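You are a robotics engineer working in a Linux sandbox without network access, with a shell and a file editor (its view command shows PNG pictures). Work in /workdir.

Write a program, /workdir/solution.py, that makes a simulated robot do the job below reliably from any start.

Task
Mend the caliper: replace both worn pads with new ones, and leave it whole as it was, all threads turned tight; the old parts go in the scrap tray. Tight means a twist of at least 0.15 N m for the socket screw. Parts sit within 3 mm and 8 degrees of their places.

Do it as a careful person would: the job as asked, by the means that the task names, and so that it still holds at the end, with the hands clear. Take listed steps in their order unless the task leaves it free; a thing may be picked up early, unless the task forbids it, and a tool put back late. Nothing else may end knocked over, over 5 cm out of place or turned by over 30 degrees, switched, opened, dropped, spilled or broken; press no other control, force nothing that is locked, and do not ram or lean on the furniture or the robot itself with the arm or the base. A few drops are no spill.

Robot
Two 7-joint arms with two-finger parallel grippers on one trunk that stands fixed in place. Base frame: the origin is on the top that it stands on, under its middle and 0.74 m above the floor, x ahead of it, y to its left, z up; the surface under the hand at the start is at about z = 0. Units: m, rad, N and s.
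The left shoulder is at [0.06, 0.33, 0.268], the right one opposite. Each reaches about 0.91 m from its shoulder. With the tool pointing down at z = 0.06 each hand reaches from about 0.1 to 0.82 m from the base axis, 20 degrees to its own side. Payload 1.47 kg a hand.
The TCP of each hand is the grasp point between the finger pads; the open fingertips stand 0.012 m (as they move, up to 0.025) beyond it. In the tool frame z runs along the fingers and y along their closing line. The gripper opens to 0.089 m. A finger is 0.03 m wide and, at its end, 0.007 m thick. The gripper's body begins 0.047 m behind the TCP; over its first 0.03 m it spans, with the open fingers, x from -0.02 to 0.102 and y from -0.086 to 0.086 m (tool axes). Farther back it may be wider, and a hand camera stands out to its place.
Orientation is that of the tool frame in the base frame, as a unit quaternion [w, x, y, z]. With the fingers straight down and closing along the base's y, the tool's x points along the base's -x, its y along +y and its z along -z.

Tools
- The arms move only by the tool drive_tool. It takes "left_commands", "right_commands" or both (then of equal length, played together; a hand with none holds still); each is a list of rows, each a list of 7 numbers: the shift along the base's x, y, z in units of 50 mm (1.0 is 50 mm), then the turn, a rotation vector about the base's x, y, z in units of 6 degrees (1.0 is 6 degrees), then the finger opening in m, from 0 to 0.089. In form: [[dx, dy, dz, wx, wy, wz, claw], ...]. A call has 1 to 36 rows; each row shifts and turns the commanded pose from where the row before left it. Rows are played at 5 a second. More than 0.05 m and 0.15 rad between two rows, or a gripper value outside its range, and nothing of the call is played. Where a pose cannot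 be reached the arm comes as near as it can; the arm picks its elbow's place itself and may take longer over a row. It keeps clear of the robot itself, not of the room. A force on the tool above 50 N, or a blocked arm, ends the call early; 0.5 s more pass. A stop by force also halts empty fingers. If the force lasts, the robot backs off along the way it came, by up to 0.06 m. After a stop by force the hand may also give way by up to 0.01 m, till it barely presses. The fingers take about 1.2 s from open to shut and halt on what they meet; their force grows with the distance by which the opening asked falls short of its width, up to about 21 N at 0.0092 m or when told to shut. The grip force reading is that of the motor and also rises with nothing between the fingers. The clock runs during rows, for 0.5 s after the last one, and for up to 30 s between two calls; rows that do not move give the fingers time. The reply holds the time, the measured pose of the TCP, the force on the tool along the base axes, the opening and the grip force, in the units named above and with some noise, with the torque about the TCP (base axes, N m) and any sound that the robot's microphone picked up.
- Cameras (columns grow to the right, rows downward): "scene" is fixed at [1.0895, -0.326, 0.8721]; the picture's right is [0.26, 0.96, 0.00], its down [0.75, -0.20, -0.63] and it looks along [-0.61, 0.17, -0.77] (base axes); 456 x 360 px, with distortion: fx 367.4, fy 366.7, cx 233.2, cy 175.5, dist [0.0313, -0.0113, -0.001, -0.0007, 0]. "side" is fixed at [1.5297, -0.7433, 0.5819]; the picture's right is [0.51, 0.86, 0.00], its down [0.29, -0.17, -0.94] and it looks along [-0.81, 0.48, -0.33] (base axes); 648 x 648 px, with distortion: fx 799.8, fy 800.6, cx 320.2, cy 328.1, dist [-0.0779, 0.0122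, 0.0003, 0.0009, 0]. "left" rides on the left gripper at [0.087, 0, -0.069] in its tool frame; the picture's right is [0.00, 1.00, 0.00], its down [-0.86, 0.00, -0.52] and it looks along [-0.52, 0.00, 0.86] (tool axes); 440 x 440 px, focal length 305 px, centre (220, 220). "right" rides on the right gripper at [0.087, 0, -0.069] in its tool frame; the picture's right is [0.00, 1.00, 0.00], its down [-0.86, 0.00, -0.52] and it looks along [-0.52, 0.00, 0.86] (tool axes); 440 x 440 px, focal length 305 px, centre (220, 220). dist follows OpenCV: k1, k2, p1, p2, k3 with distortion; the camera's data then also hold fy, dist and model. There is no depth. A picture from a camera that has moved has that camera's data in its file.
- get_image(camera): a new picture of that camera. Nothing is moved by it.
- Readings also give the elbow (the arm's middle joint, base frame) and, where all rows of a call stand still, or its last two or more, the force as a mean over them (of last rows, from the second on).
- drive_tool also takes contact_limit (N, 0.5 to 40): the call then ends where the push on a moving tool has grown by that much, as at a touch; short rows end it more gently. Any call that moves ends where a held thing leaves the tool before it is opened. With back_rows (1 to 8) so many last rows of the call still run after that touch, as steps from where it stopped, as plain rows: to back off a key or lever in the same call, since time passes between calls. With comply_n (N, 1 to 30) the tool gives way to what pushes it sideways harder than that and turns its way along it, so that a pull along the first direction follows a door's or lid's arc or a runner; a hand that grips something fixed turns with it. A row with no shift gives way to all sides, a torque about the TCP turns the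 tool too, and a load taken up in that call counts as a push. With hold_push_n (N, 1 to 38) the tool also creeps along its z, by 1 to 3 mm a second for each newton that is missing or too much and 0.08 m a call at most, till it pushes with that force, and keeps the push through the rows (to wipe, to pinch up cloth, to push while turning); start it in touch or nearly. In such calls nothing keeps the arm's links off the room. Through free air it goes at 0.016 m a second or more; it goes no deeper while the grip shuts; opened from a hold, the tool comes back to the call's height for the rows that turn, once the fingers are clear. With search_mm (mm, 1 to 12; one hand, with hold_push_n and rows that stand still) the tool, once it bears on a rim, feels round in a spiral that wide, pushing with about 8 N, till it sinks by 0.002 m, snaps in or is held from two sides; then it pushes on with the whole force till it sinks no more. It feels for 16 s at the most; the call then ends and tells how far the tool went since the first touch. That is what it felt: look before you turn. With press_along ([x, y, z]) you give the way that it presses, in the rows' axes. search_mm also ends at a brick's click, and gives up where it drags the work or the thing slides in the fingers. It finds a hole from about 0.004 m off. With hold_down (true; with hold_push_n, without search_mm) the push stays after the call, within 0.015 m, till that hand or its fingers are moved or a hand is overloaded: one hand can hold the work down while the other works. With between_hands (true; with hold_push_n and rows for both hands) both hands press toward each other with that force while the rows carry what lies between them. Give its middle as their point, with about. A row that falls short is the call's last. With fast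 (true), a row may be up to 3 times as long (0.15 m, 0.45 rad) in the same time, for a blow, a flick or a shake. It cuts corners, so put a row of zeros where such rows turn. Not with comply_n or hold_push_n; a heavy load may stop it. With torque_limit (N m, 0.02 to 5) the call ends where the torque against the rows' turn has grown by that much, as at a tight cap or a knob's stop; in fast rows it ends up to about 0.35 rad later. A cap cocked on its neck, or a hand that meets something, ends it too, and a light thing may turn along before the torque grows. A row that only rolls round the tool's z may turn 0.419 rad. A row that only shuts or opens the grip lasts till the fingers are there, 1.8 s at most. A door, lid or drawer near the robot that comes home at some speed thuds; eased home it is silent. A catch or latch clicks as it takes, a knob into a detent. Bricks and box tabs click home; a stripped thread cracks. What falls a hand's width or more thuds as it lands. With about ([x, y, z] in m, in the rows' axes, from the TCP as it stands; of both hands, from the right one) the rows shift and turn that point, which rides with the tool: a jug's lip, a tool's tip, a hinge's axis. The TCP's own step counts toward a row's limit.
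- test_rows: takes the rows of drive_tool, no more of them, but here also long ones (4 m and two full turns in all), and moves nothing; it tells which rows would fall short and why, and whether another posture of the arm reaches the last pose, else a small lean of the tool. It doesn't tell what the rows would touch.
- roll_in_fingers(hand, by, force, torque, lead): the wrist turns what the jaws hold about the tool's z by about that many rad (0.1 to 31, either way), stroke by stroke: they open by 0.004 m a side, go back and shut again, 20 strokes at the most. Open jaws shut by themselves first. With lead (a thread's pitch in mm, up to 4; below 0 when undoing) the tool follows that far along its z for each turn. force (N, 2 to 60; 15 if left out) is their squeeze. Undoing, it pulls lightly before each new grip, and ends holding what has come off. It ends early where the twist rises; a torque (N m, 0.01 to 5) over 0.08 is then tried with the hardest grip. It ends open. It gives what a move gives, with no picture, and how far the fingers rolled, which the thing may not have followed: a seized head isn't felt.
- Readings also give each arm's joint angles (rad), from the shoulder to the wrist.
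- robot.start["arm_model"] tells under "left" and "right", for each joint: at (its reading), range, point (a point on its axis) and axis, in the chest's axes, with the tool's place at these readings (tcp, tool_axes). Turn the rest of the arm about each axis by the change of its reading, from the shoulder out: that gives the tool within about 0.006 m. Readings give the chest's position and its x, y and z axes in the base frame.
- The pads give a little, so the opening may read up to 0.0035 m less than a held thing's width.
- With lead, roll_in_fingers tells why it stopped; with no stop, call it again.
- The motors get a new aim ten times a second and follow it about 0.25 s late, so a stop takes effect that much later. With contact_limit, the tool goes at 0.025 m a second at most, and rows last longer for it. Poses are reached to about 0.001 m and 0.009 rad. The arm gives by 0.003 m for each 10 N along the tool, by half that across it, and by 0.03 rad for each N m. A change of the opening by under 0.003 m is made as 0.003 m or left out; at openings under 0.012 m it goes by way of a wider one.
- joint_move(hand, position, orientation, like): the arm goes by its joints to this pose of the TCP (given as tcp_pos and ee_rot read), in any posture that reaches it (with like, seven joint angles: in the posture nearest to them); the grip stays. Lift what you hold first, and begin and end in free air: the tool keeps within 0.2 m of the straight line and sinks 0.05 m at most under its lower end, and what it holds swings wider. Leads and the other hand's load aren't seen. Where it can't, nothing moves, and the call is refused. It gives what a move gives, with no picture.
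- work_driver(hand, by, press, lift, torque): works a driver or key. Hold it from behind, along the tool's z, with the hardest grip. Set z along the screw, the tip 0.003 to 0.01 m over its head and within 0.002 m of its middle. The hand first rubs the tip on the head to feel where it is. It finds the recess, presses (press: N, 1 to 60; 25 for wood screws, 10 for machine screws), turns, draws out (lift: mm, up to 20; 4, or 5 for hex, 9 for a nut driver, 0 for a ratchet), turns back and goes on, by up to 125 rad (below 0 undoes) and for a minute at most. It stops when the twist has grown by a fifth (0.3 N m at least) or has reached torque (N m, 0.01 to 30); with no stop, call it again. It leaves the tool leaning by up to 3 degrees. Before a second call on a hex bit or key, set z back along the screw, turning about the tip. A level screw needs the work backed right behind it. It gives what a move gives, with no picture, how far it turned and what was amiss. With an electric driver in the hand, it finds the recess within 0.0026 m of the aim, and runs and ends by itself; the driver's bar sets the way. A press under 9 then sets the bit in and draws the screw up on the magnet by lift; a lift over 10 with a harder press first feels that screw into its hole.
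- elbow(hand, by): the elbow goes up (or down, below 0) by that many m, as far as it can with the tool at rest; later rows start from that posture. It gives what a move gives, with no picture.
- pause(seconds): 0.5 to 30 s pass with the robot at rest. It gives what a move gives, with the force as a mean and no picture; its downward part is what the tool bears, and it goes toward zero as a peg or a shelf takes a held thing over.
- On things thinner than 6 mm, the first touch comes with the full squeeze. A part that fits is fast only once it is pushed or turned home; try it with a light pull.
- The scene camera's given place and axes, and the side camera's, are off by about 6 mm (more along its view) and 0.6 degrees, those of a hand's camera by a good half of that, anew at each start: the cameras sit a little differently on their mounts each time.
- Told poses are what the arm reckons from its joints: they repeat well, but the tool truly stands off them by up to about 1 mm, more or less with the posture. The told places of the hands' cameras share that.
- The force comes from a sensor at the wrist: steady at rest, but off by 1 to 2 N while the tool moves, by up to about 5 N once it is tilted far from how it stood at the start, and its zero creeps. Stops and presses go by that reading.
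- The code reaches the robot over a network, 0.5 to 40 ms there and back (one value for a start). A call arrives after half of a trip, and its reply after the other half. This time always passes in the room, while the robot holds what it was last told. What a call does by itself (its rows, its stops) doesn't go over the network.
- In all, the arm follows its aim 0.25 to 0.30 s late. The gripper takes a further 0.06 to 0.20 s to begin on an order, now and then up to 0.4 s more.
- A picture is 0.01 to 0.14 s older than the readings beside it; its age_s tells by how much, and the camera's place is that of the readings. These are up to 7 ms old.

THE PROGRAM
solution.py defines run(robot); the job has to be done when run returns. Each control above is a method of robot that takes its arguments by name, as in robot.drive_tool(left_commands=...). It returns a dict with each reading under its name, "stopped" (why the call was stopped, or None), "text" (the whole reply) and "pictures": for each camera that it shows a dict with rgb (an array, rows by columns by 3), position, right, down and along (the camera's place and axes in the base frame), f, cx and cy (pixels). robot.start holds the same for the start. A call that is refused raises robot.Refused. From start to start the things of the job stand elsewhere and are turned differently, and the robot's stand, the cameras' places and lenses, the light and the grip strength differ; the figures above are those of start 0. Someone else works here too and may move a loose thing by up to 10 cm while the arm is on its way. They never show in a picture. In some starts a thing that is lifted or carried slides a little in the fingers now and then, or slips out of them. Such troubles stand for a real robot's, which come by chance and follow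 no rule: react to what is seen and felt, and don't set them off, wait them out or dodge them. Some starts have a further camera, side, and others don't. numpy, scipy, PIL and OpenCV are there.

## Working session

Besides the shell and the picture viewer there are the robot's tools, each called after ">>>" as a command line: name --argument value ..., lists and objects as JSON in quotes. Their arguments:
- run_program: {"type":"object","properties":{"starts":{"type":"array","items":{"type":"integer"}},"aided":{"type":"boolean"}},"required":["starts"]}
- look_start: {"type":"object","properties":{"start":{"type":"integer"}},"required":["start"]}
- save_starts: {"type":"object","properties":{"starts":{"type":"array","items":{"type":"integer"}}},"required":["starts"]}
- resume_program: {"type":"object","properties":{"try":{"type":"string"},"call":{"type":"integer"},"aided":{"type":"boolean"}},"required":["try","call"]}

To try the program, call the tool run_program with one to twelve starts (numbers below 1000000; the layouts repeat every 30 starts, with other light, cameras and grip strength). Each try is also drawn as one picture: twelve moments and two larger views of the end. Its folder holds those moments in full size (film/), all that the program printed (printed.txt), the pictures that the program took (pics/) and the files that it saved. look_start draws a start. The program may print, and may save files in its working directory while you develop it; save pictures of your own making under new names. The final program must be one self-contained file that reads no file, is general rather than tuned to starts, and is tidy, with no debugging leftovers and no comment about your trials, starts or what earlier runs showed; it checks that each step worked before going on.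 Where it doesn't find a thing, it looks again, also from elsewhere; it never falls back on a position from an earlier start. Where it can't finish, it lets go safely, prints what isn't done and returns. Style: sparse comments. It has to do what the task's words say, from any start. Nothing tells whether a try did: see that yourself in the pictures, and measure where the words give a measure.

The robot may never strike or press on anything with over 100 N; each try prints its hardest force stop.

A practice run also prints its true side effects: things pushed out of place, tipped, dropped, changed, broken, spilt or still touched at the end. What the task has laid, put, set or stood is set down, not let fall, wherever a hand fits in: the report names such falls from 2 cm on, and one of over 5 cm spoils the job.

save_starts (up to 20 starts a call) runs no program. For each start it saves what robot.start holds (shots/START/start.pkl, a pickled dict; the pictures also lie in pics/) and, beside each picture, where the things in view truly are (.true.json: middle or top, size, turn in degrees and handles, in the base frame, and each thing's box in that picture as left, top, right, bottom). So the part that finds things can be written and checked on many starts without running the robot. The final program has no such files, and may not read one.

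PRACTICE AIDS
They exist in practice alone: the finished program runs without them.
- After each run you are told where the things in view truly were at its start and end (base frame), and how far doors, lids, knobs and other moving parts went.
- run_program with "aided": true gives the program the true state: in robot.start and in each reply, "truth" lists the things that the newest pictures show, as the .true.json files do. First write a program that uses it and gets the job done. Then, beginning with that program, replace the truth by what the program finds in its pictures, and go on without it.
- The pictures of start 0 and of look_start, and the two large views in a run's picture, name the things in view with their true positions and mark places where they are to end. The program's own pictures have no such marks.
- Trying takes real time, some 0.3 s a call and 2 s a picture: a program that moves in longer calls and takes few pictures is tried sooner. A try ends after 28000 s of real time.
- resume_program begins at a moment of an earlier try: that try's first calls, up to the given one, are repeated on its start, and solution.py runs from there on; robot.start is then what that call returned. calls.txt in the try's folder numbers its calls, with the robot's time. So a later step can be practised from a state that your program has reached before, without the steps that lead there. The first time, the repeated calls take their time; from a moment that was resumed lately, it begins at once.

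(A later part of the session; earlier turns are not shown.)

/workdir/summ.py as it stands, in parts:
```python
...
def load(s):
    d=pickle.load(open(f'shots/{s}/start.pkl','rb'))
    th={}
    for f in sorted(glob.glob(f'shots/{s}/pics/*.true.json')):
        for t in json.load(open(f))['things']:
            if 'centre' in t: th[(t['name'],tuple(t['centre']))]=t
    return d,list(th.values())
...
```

View /workdir/v/a.png

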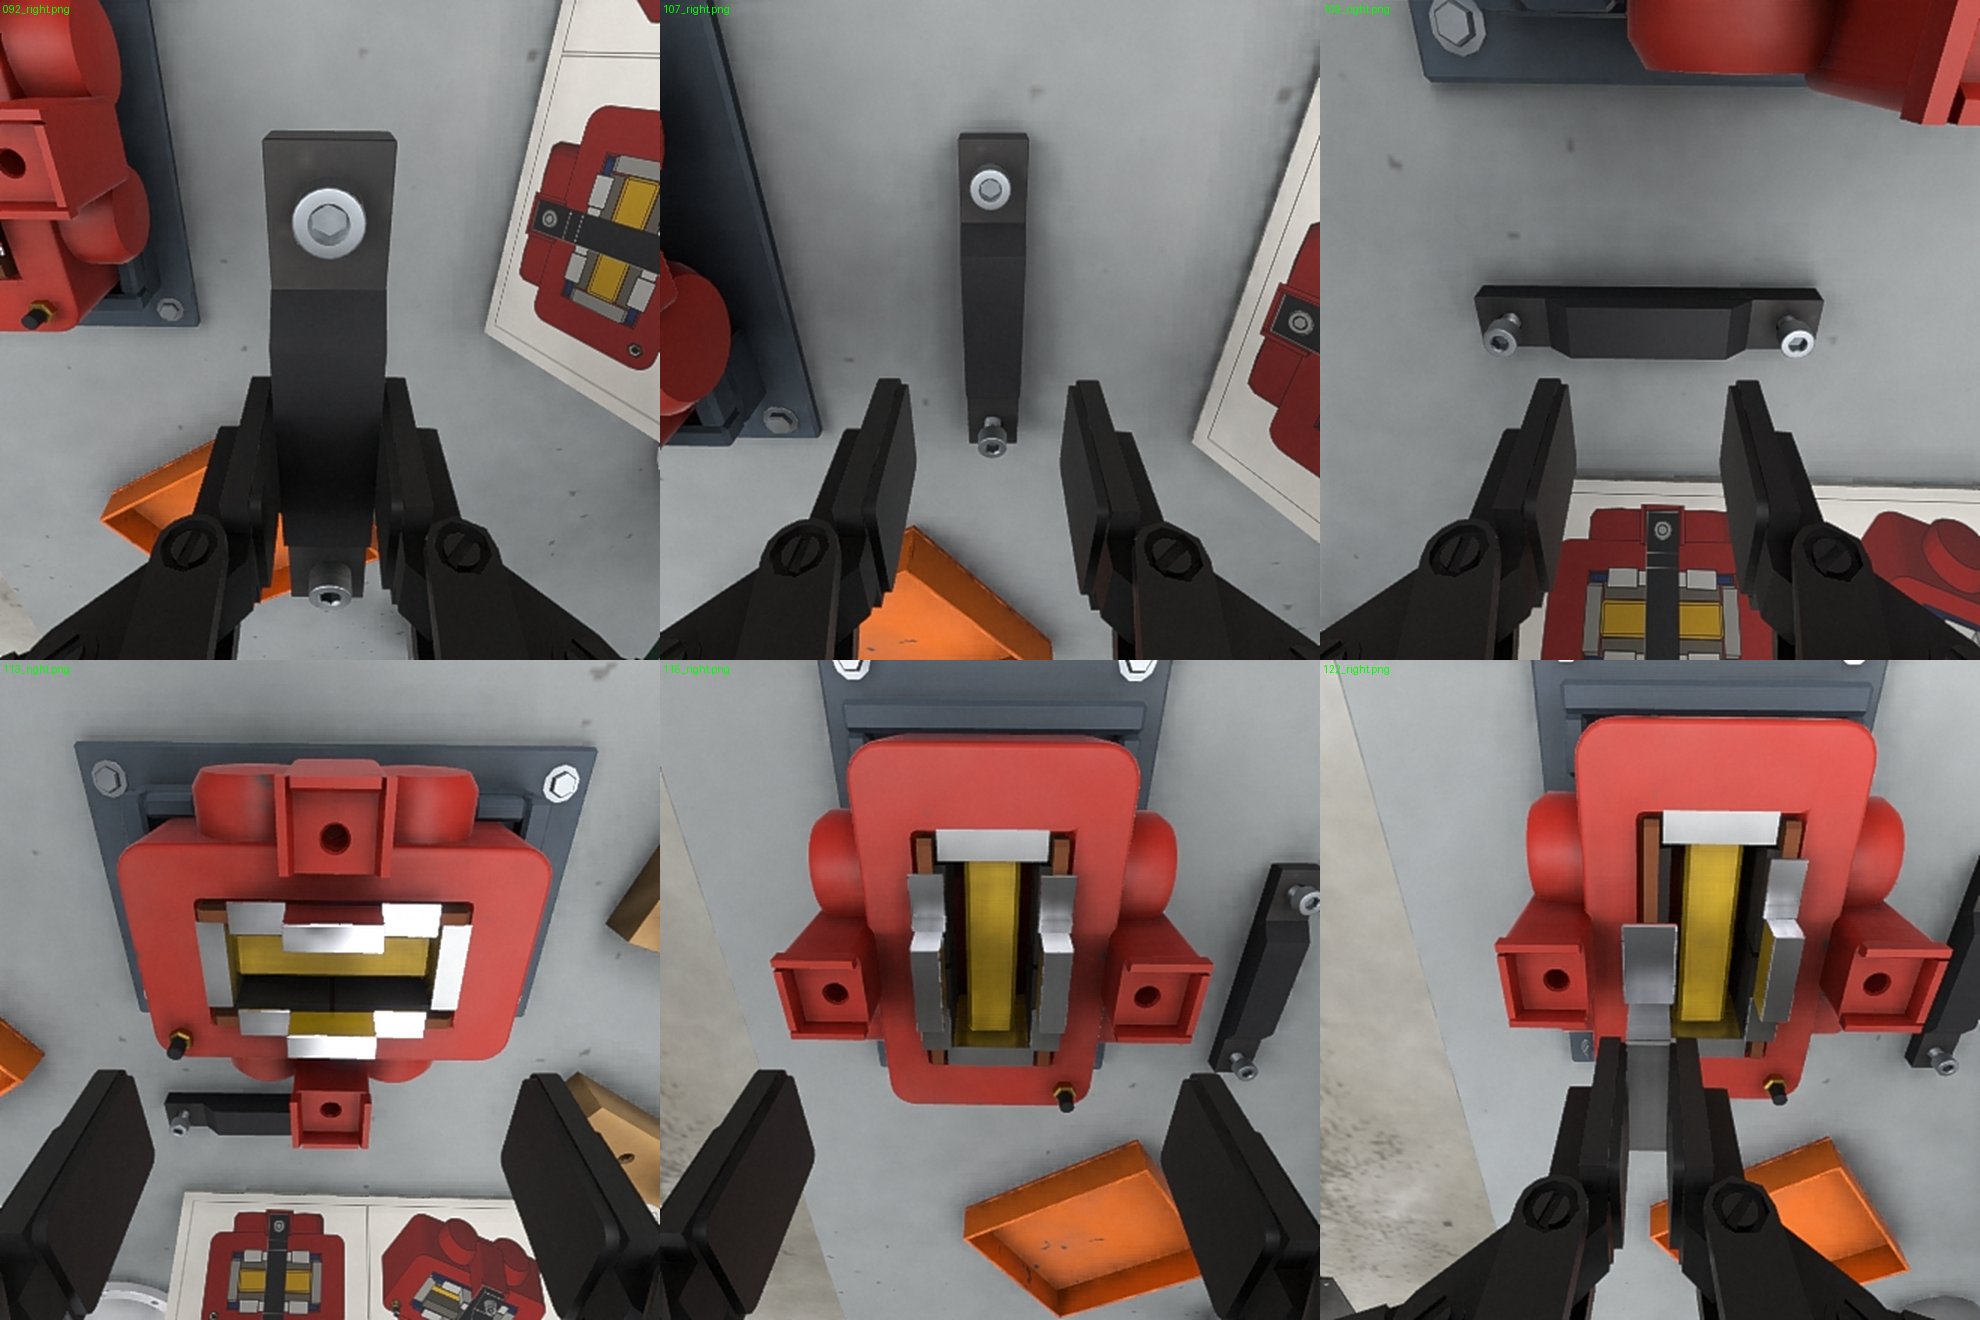

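View /workdir/v/b.png

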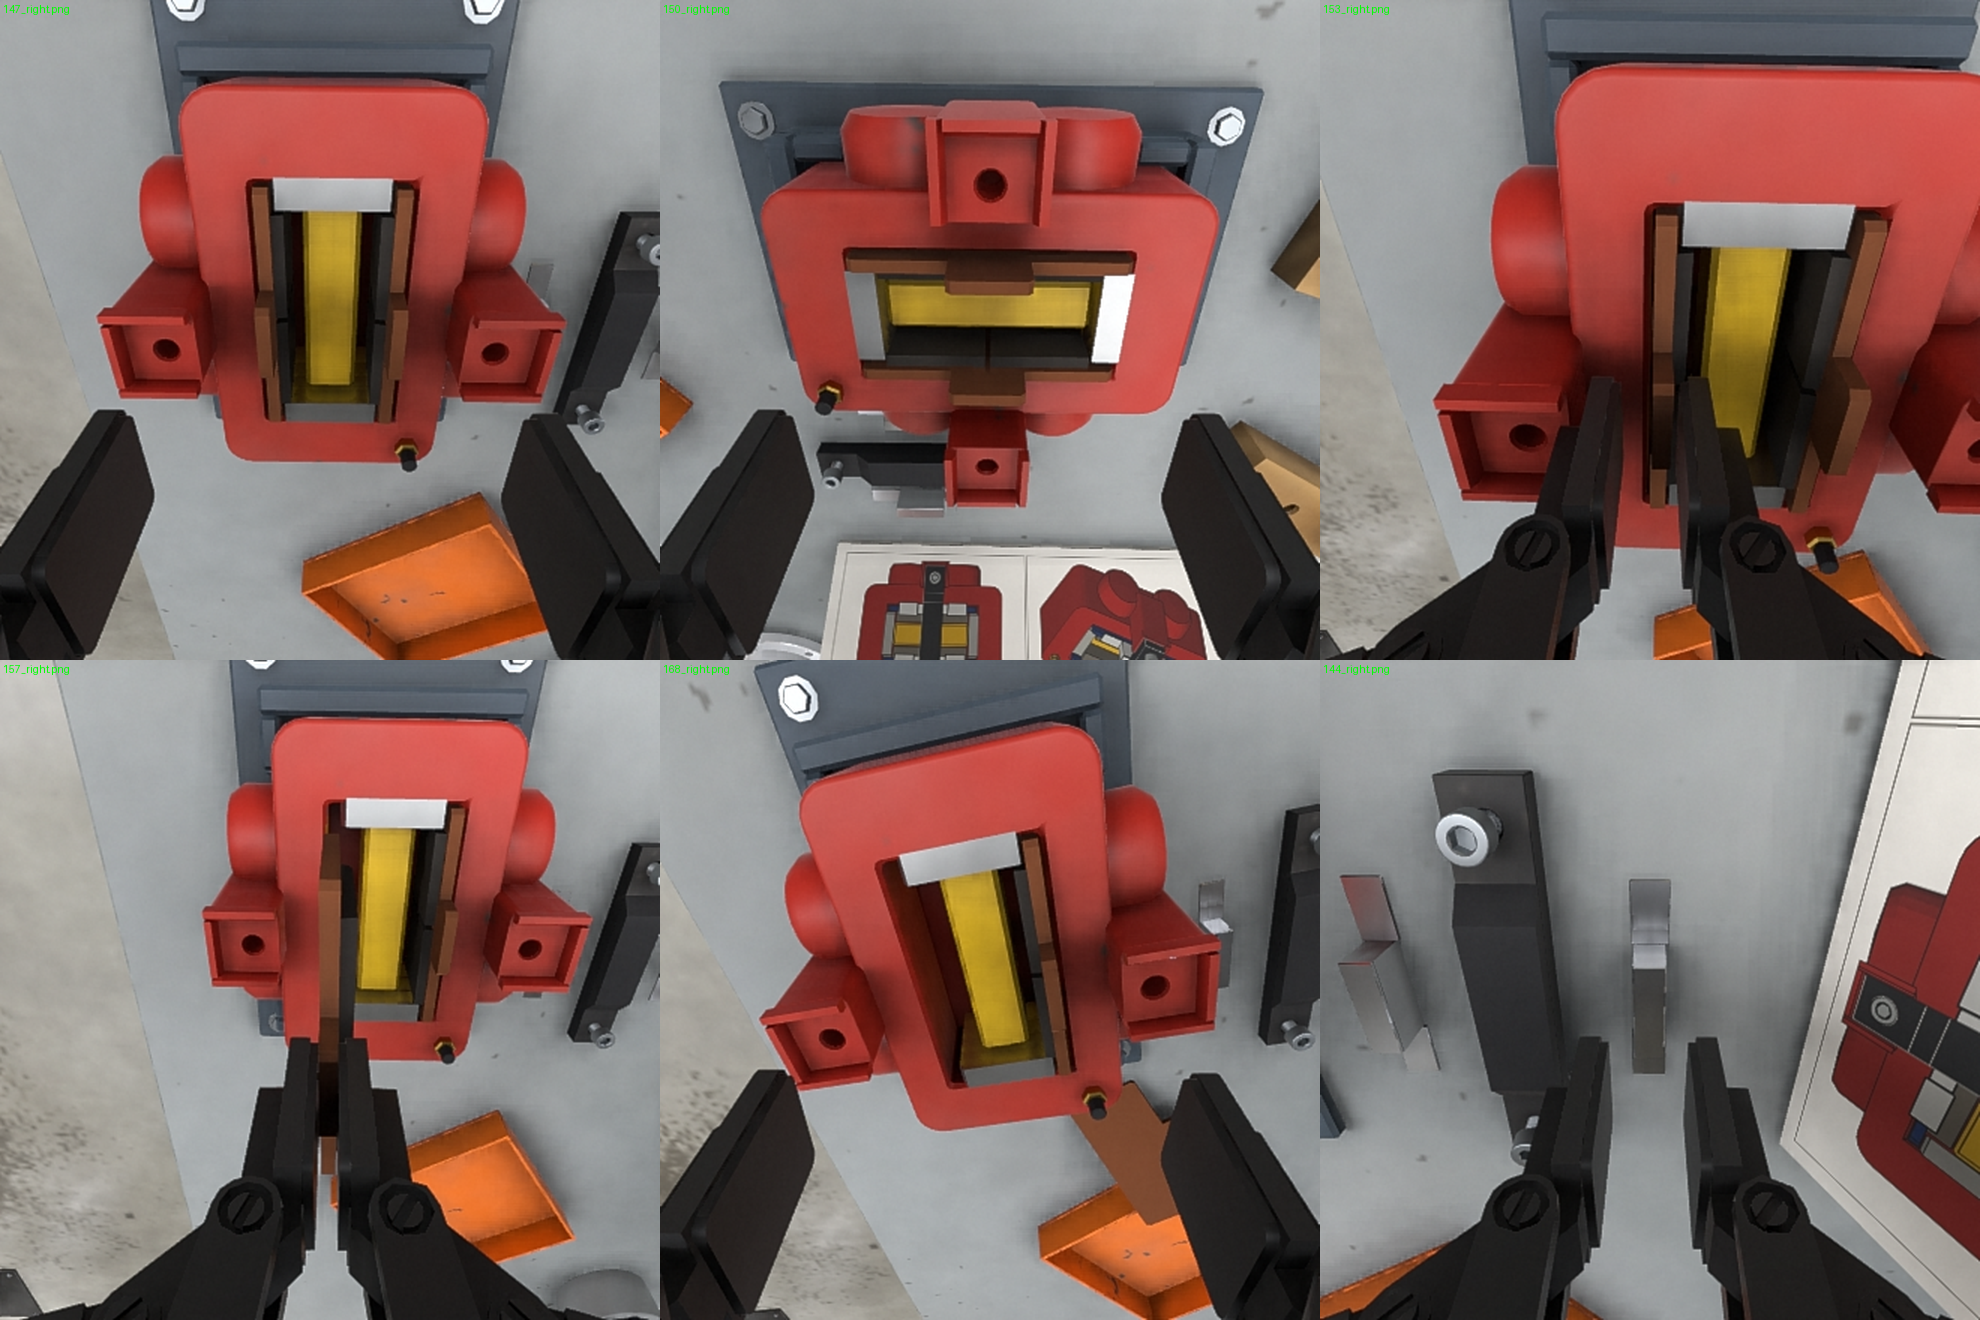

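```bash
mkdir -p /workdir/src; cd /workdir; cat > src/10_head.py <<'E'
"""Replaces both brake pads of a caliper: screws, bar, springs and pads out, then all back in."""
import itertools

import cv2
import numpy as np
from scipy.spatial.transform import Rotation

X, Y, Z = np.eye(3)
MM = 0.001
rad = np.radians
norm = np.linalg.norm


# ---------------------------------------------------------------- poses

def turn(vector):
    return cv2.Rodrigues(np.asarray(vector, float))[0]


def turn_of(R):
    return Rotation.from_matrix(R[:3, :3]).as_rotvec()


def pose(p=(0, 0, 0), R=None):
    T = np.eye(4)
    T[:3, 3] = p
    if R is not None:
        T[:3, :3] = R
    return T


def spin(vector):
    return pose(R=turn(vector))


def flat(x, y, yaw, z=0.0):
    return pose((x, y, z), turn(Z * yaw))


def inv(T):
    return pose(-T[:3, :3].T @ T[:3, 3], T[:3, :3].T)


def at(T, points):
    return np.asarray(points, float) @ T[:3, :3].T + T[:3, 3]


def yaw_of(T):
    return np.arctan2(T[1, 0], T[0, 0])


def wrap(angle):
    return (angle + np.pi) % (2 * np.pi) - np.pi


def nudged(T, twist):
    """T shifted by twist[:3] and turned by twist[3:] about its own origin, in the outer axes."""
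    return pose(T[:3, 3] + twist[:3], turn(twist[3:]) @ T[:3, :3])


def gap_between(A, B):
    return np.r_[B[:3, 3] - A[:3, 3], turn_of(B[:3, :3] @ A[:3, :3].T)]


DOWN = np.diag([-1.0, 1.0, -1.0, 1.0])


def box(x0, x1, y0, y1, z0, z1):
    """A box from its bounds in mm, as (pose of its middle, half sizes)."""
    lo, hi = np.array([x0, y0, z0]) * MM, np.array([x1, y1, z1]) * MM
    return pose((lo + hi) / 2), np.abs(hi - lo) / 2


def placed(T, boxes):
    return [(T @ B, half) for B, half in boxes]


def box_distance(points, boxes):
    """Signed distance from each point to the nearest box."""
    best = np.full(len(points), 1.0)
    for B, half in boxes:
        d = np.abs((points - B[:3, 3]) @ B[:3, :3]) - half
        best = np.minimum(best, norm(np.maximum(d, 0), axis=1) + np.minimum(d.max(1), 0))
    return best


def hidden(eye, points, boxes, slack=0.6 * MM):
    """Which points lie behind one of the boxes, seen from eye."""
    out = np.zeros(len(points), bool)
    for B, half in boxes:
        o = (eye - B[:3, 3]) @ B[:3, :3]
        d = (points - eye) @ B[:3, :3] + 1e-12
        h = np.maximum(half - slack, 0.1 * MM)
        a, b = (-h - o) / d, (h - o) / d
        near, far = np.minimum(a, b).max(1), np.maximum(a, b).min(1)
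        out |= (near < far) & (near < 1) & (far > 0)
    return out

E
cat > dev.py <<'E'
import json,glob,pickle,numpy as np,cv2
from PIL import Image
def loadpic(f):
    d=json.load(open(f[:-4]+'.json'))
    d={k:(np.array(v) if isinstance(v,list) else v) for k,v in d.items()}
    d['rgb']=np.array(Image.open(f).convert('RGB')); return d
def sheet(ims,out,cols=3):
    h=max(i.shape[0] for i in ims);w=max(i.shape[1] for i in ims)
    M=np.zeros((h*((len(ims)+cols-1)//cols),w*min(cols,len(ims)),3),np.uint8)
    for k,i in enumerate(ims): M[(k//cols)*h:(k//cols)*h+i.shape[0],(k%cols)*w:(k%cols)*w+i.shape[1]]=i
    Image.fromarray(M).save(out)
def overlay(rgb,uv,ok=None,s=2,crop=None,label=''):
    im=cv2.resize(rgb,None,fx=s,fy=s,interpolation=cv2.INTER_CUBIC)
    for i,p in enumerate(uv):
        if np.all(np.abs(p)<2000):
            cv2.circle(im,(int(round(((p[0]+.5)*s-.5)*8)),int(round(((p[1]+.5)*s-.5)*8))),8,(0,255,0) if ok is None or ok[i] else (255,0,255),-1,cv2.LINE_AA,3)
    if crop is not None:
        x0,y0,x1,y1=[int(c*s) for c in crop]; im=im[max(y0,0):y1,max(x0,0):x1].copy()
    cv2.putText(im,label,(3,14),0,0.5,(0,255,255),1)
    return im
E
cat > geo.py <<'E'
exec(open('src/10_head.py').read())
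from dev import *
from scipy.ndimage import map_coordinates
from scipy.optimize import least_squares
def camT(d):
    R=np.c_[d['right'],d['down'],d['along']]; u,_,vt=np.linalg.svd(R); return pose(d['position'],u@vt)
def proj(C,P):
    q=at(inv(C),P); return q[:,:2]/q[:,2:]*304.6+219.5
def feat(rgb):
    return cv2.GaussianBlur(np.sqrt(rgb.astype(np.float32)/255+0.02),(0,0),0.7)
def seg(a,b,n=None,m=1.2):
    a,b=np.array(a,float),np.array(b,float); L=norm(b-a); n=n or 10
    t=np.linspace(m/L,1-m/L,n)[:,None]; return np.c_[a+(b-a)*t,np.tile((b-a)/L,(n,1))]
def circ(c,r,n=20):
    t=np.arange(n)*2*np.pi/n; return np.c_[c[0]+r*np.cos(t),c[1]+r*np.sin(t),np.full(n,c[2]),-np.sin(t),np.cos(t),0*t]
def measure(F,uv,nrm,r):
    s=np.arange(-r-1,r+1.01,0.25)
    g=uv[:,None]+nrm[:,None]*s[None,:,None]
    v=cv2.remap(F,g[...,0].astype(np.float32),g[...,1].astype(np.float32),cv2.INTER_CUBIC)
    e=norm(v[:,4:]-v[:,:-4],axis=2); s=s[2:-2]
    pk=(e[:,1:-1]>=e[:,:-2])&(e[:,1:-1]>e[:,2:])
    k=(pk*np.minimum(e[:,1:-1],0.12)*np.exp(-0.5*(s[1:-1]/r*1.3)**2)).argmax(1)+1; i=np.arange(len(uv))
    off=0.25*0.5*(e[i,k-1]-e[i,k+1])/np.minimum(e[i,k-1]-2*e[i,k]+e[i,k+1],-1e-9)
    ok=pk[i,k-1]&(e[i,k]>0.015)
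    return s[k]+np.clip(off,-.25,.25),ok*np.minimum(e[i,k]/0.06,1)
def solve(views,model,P0,sig,radii=(6,5,4,3,3,2,2,1.5,1.5),out=None,crop=None,cols=3,show=None,s=1.5):
    """views: list of (picdict,tag). model(P,tag)->(T, edges mm, boxes)"""
    names=[k for k in P0 if sig.get(k,sig['*'])>0]; P=dict(P0)
    S=np.array([sig.get(k,sig['*']) for k in names])
    Fs=[feat(d['rgb']) for d,_ in views]
    def pr(P,i,full=False):
        d,tag=views[i]
        C=camT(d)@nudged(np.eye(4),np.array([P['c%d'%k] for k in range(6)])*MM)
        C=nudged(C,np.array([P.get('v%d_%d'%(i,k),0) for k in range(6)])*MM)
        T,E,B=model(P,tag); W=at(T,E[:,:3]*MM); uv=proj(C,W)
        if not full: return uv
        t=proj(C,W+E[:,3:]@T[:3,:3].T*1e-4)-uv; t/=norm(t,axis=1)[:,None]+1e-12
        vis=~hidden(C[:3,3],W,placed(T,B))&(uv>3).all(1)&(uv<436).all(1)
        vis&=~((uv[:,1]>245)&(cv2.blur(d['rgb'].max(2),(5,5))[np.clip(uv[:,1],0,439).astype(int),np.clip(uv[:,0],0,439).astype(int)]<38))
        return uv,np.c_[-t[:,1],t[:,0]],vis
    for r in radii:
        A=[];b=[];ims=[]
        for i in range(len(views)):
            uv,n,vis=pr(P,i,True); o,w=measure(Fs[i],uv,n,r); w=w*vis/(1+(o/(0.35*r))**2)
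            J=np.zeros((len(uv),len(names)))
            for j,k in enumerate(names):
                if k[0]=='v' and '_' in k and k[1].isdigit() and not k.startswith('v%d_'%i): continue
                J[:,j]=((pr({**P,k:P[k]+0.01},i)-uv)*n).sum(1)/0.01
            A.append(J*np.sqrt(w)[:,None]);b.append(o*np.sqrt(w))
            if r==radii[-1] and (show is None or i in show): ims.append(overlay(views[i][0]['rgb'],uv[vis],((np.abs(o)<0.6)&(w>0))[vis],s=s,crop=crop))
        A=np.vstack(A);b=np.concatenate(b)
        H=A.T@A/0.25+np.diag(1/S**2); dx=np.linalg.solve(H,A.T@b/0.25-np.array([P[k]-P0[k] for k in names])/S**2)
        for k,v in zip(names,dx): P[k]+=v
    sd=np.sqrt(np.diag(np.linalg.inv(H)))
    print(' '.join('%s=%.2f(%.2f)'%(k,P[k],e) for k,e in zip(names,sd) if not (k[0]=='v' and k[1].isdigit())))
    if out: sheet(ims,out,cols)
    return P
E
cat > g1.py <<'E'
from geo import *
def rect(x0,x1,y0,y1,z,n=(10,10),m=1.2):
    return [seg((x0,y0,z),(x1,y0,z),n[0],m),seg((x0,y1,z),(x1,y1,z),n[0],m),seg((x0,y0,z),(x0,y1,z),n[1],m),seg((x1,y0,z),(x1,y1,z),n[1],m)]
def model(P,tag):
    g=type('g',(),P); E=[];B=[box(-82,82,-50,-32,30,85),box(-82,82,32,50,30,85),box(56,82,-50,50,30,85),box(-82,-56,-50,50,30,85)]
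    for s in (1,-1):
        E+=rect(s*g.su0,s*g.su1,-g.sv,g.sv,g.sz,(5,14))
        E+=[seg((s*g.bu,-36,g.bz),(s*g.bu,36,g.bz),16),seg((-68,s*g.bv,g.bz),(-20,s*g.bv,g.bz)),seg((68,s*g.bv,g.bz),(20,s*g.bv,g.bz))]
        E+=[seg((-50,s*g.wv,g.wz),(50,s*g.wv,g.wz),24)]
        for t in (1,-1): E+=[seg((t*g.tu,s*46,g.tz),(t*g.tu,s*74,g.tz))]
        E+=[seg((-13,s*g.tv,g.tz),(13,s*g.tv,g.tz))]
        B+=[box(-15,15,s*45,s*74,60,108)]
        if 'bar' in tag:
            E+=[circ((0,s*58,g.hz),g.hr),seg((s*g.rw,-30,g.rz),(s*g.rw,30,g.rz),20),seg((-11,s*g.r1,g.rz),(11,s*g.r1,g.rz)),seg((-11,s*g.r0,g.fz),(11,s*g.r0,g.fz)),seg((-11,s*g.r2,g.fz),(11,s*g.r2,g.fz))]
            B+=[box(-12,12,-71,71,109,120),box(-12,12,-33,33,109,129)]
        else:
            E+=[circ((0,s*58,g.oz),g.orr),seg((-12,s*g.ti,g.oz),(12,s*g.ti,g.oz))]
        if 'spr' in tag:
            B+=[box(-40,40,s*17.5,s*30.5,89,91),box(-17,17,s*19,s*29,90,108)]
            v=P['spv%d'%s]
            E+=rect(-g.cu,g.cu,s*(v-g.cv),s*(v+g.cv),g.cz,(10,4))
            for t in (1,-1): E+=rect(t*19,t*g.wu,s*(v-g.gv),s*(v+g.gv),g.gz,(7,5))[:2]+[seg((t*g.wu,s*(v-g.gv),g.gz),(t*g.wu,s*(v+g.gv),g.gz),5)]
        if 'pad' in tag:
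            v=P['pv%d'%s]; B+=[box(-52,52,s*23,s*27,38,90),box(-15,15,s*23,s*27,38,106)]
            E+=rect(-g.tabu,g.tabu,s*(v-g.pt),s*(v+g.pt),g.tabz,(10,3),.8)
            for t in (1,-1): E+=rect(t*18,t*g.pu,s*(v-g.pt),s*(v+g.pt),g.pz,(10,3),.8)[:2]+[seg((t*g.pu,s*(v-g.pt),g.pz),(t*g.pu,s*(v+g.pt),g.pz),3,.8)]
    return flat(0.5657+g.x*MM,-0.1414+g.y*MM,rad(135)+g.a*MM),np.vstack(E),B
P0=dict(x=0,y=0,a=0,su0=44.3,su1=55,sv=20.7,sz=87,bu=82,bv=50,bz=85,wv=31,wz=86,tu=17,tv=76,tz=115,ti=44,hz=128,hr=6.5,rw=12,rz=129,r0=42,r1=32.5,r2=71,fz=120,oz=109,orr=4.4,
 cu=17,cv=5.2,cz=108,wu=40,gv=6.5,gz=91,tabu=14,tabz=106,pt=2.5,pu=50,pz=90,**{'spv1':24,'spv-1':24,'pv1':25,'pv-1':25},**{'c%d'%k:0 for k in range(6)})
V=[(loadpic('runs/003_start0/pics/%03d_right.png'%k),'bar spr') for k in (2,4,7,9,14,16)]
V+=[(loadpic('runs/010_start0/pics/%03d_right.png'%k),t) for k,t in ((113,'spr'),(115,'spr'),(147,'pad'),(150,'pad'))]
cams={'c%d'%k:5 for k in range(6)}
P=solve(V,model,P0,{'*':0,'x':2,'y':2,'a':5,**cams},radii=(9,8,7,6,5,4,3))
for i in range(len(V)):
    for k in range(6): P['v%d_%d'%(i,k)]=0
sig={'*':1.5,'x':2,'y':2,'a':5,'hz':0.2,'oz':.3,**cams,**{'v%d_%d'%(i,k):(0.4 if k<3 else 1) for i in range(len(V)) for k in range(6)}}
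P=solve(V,model,P,sig,radii=(4,3,3,2,2,2,1.5,1.5),out='v/a.png',show=(1,2,6,7,8,9),crop=(20,20,420,360),s=1.6)
for i in range(len(V)): print(np.round([P['v%d_%d'%(i,k)] for k in range(6)],2))
pickle.dump(P,open('P0.pkl','wb'))
E
python3 g1.py
```

```text
x=0.13(0.01) y=0.02(0.01) a=5.27(0.92) c0=0.61(0.08) c1=2.38(0.05) c2=1.95(0.03) c3=-4.98(0.26) c4=-1.37(0.40) c5=-14.36(0.84)
x=-0.02(0.14) y=0.10(0.14) a=4.36(1.66) su0=43.18(0.03) su1=54.62(0.03) sv=20.26(0.03) sz=85.33(0.17) bu=81.67(0.05) bv=49.52(0.03) bz=84.08(0.17) wv=29.69(0.03) wz=85.08(0.18) tu=17.01(0.02) tv=75.97(0.04) tz=114.55(0.16) ti=44.08(0.14) hz=128.13(0.15) hr=6.38(0.02) rw=12.04(0.02) rz=128.48(0.16) r0=42.03(0.04) r1=32.10(0.04) r2=70.92(0.05) fz=120.32(0.18) oz=108.84(0.16) orr=4.72(0.02) cu=17.63(0.04) cv=5.26(0.03) cz=108.02(0.17) wu=40.10(0.04) gv=6.63(0.02) gz=91.20(0.17) tabu=14.68(0.09) tabz=105.70(0.19) pt=2.64(0.02) pu=50.47(0.12) pz=89.96(0.19) spv1=24.07(0.03) spv-1=24.09(0.03) pv1=24.27(0.06) pv-1=24.21(0.04) c0=0.62(0.20) c1=2.37(0.17) c2=3.48(0.20) c3=-3.98(0.55) c4=-1.42(0.83) c5=-13.30(1.49)
[ 0.08  0.18 -0.37 -0.28  0.48  0.58]
[ 0.11 -0.01  0.14  0.26  0.11 -0.2 ]
[0.31 0.06 0.18 0.1  1.06 0.45]
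[-0.3  -0.26 -0.26  0.36  1.02 -0.61]
[-0.05 -0.19 -0.05  1.35  2.08 -1.12]
[-0.18 -0.08 -0.08  0.16 -0.01 -0.68]
[-0.1   0.01  0.08  1.05  0.74  0.91]
[ 0.04  0.13  0.09  1.02  0.63 -0.38]
[-0.06  0.21  0.16  1.01  1.3   0.05]
[ 0.16 -0.05  0.16  0.41  0.97  0.87]
```

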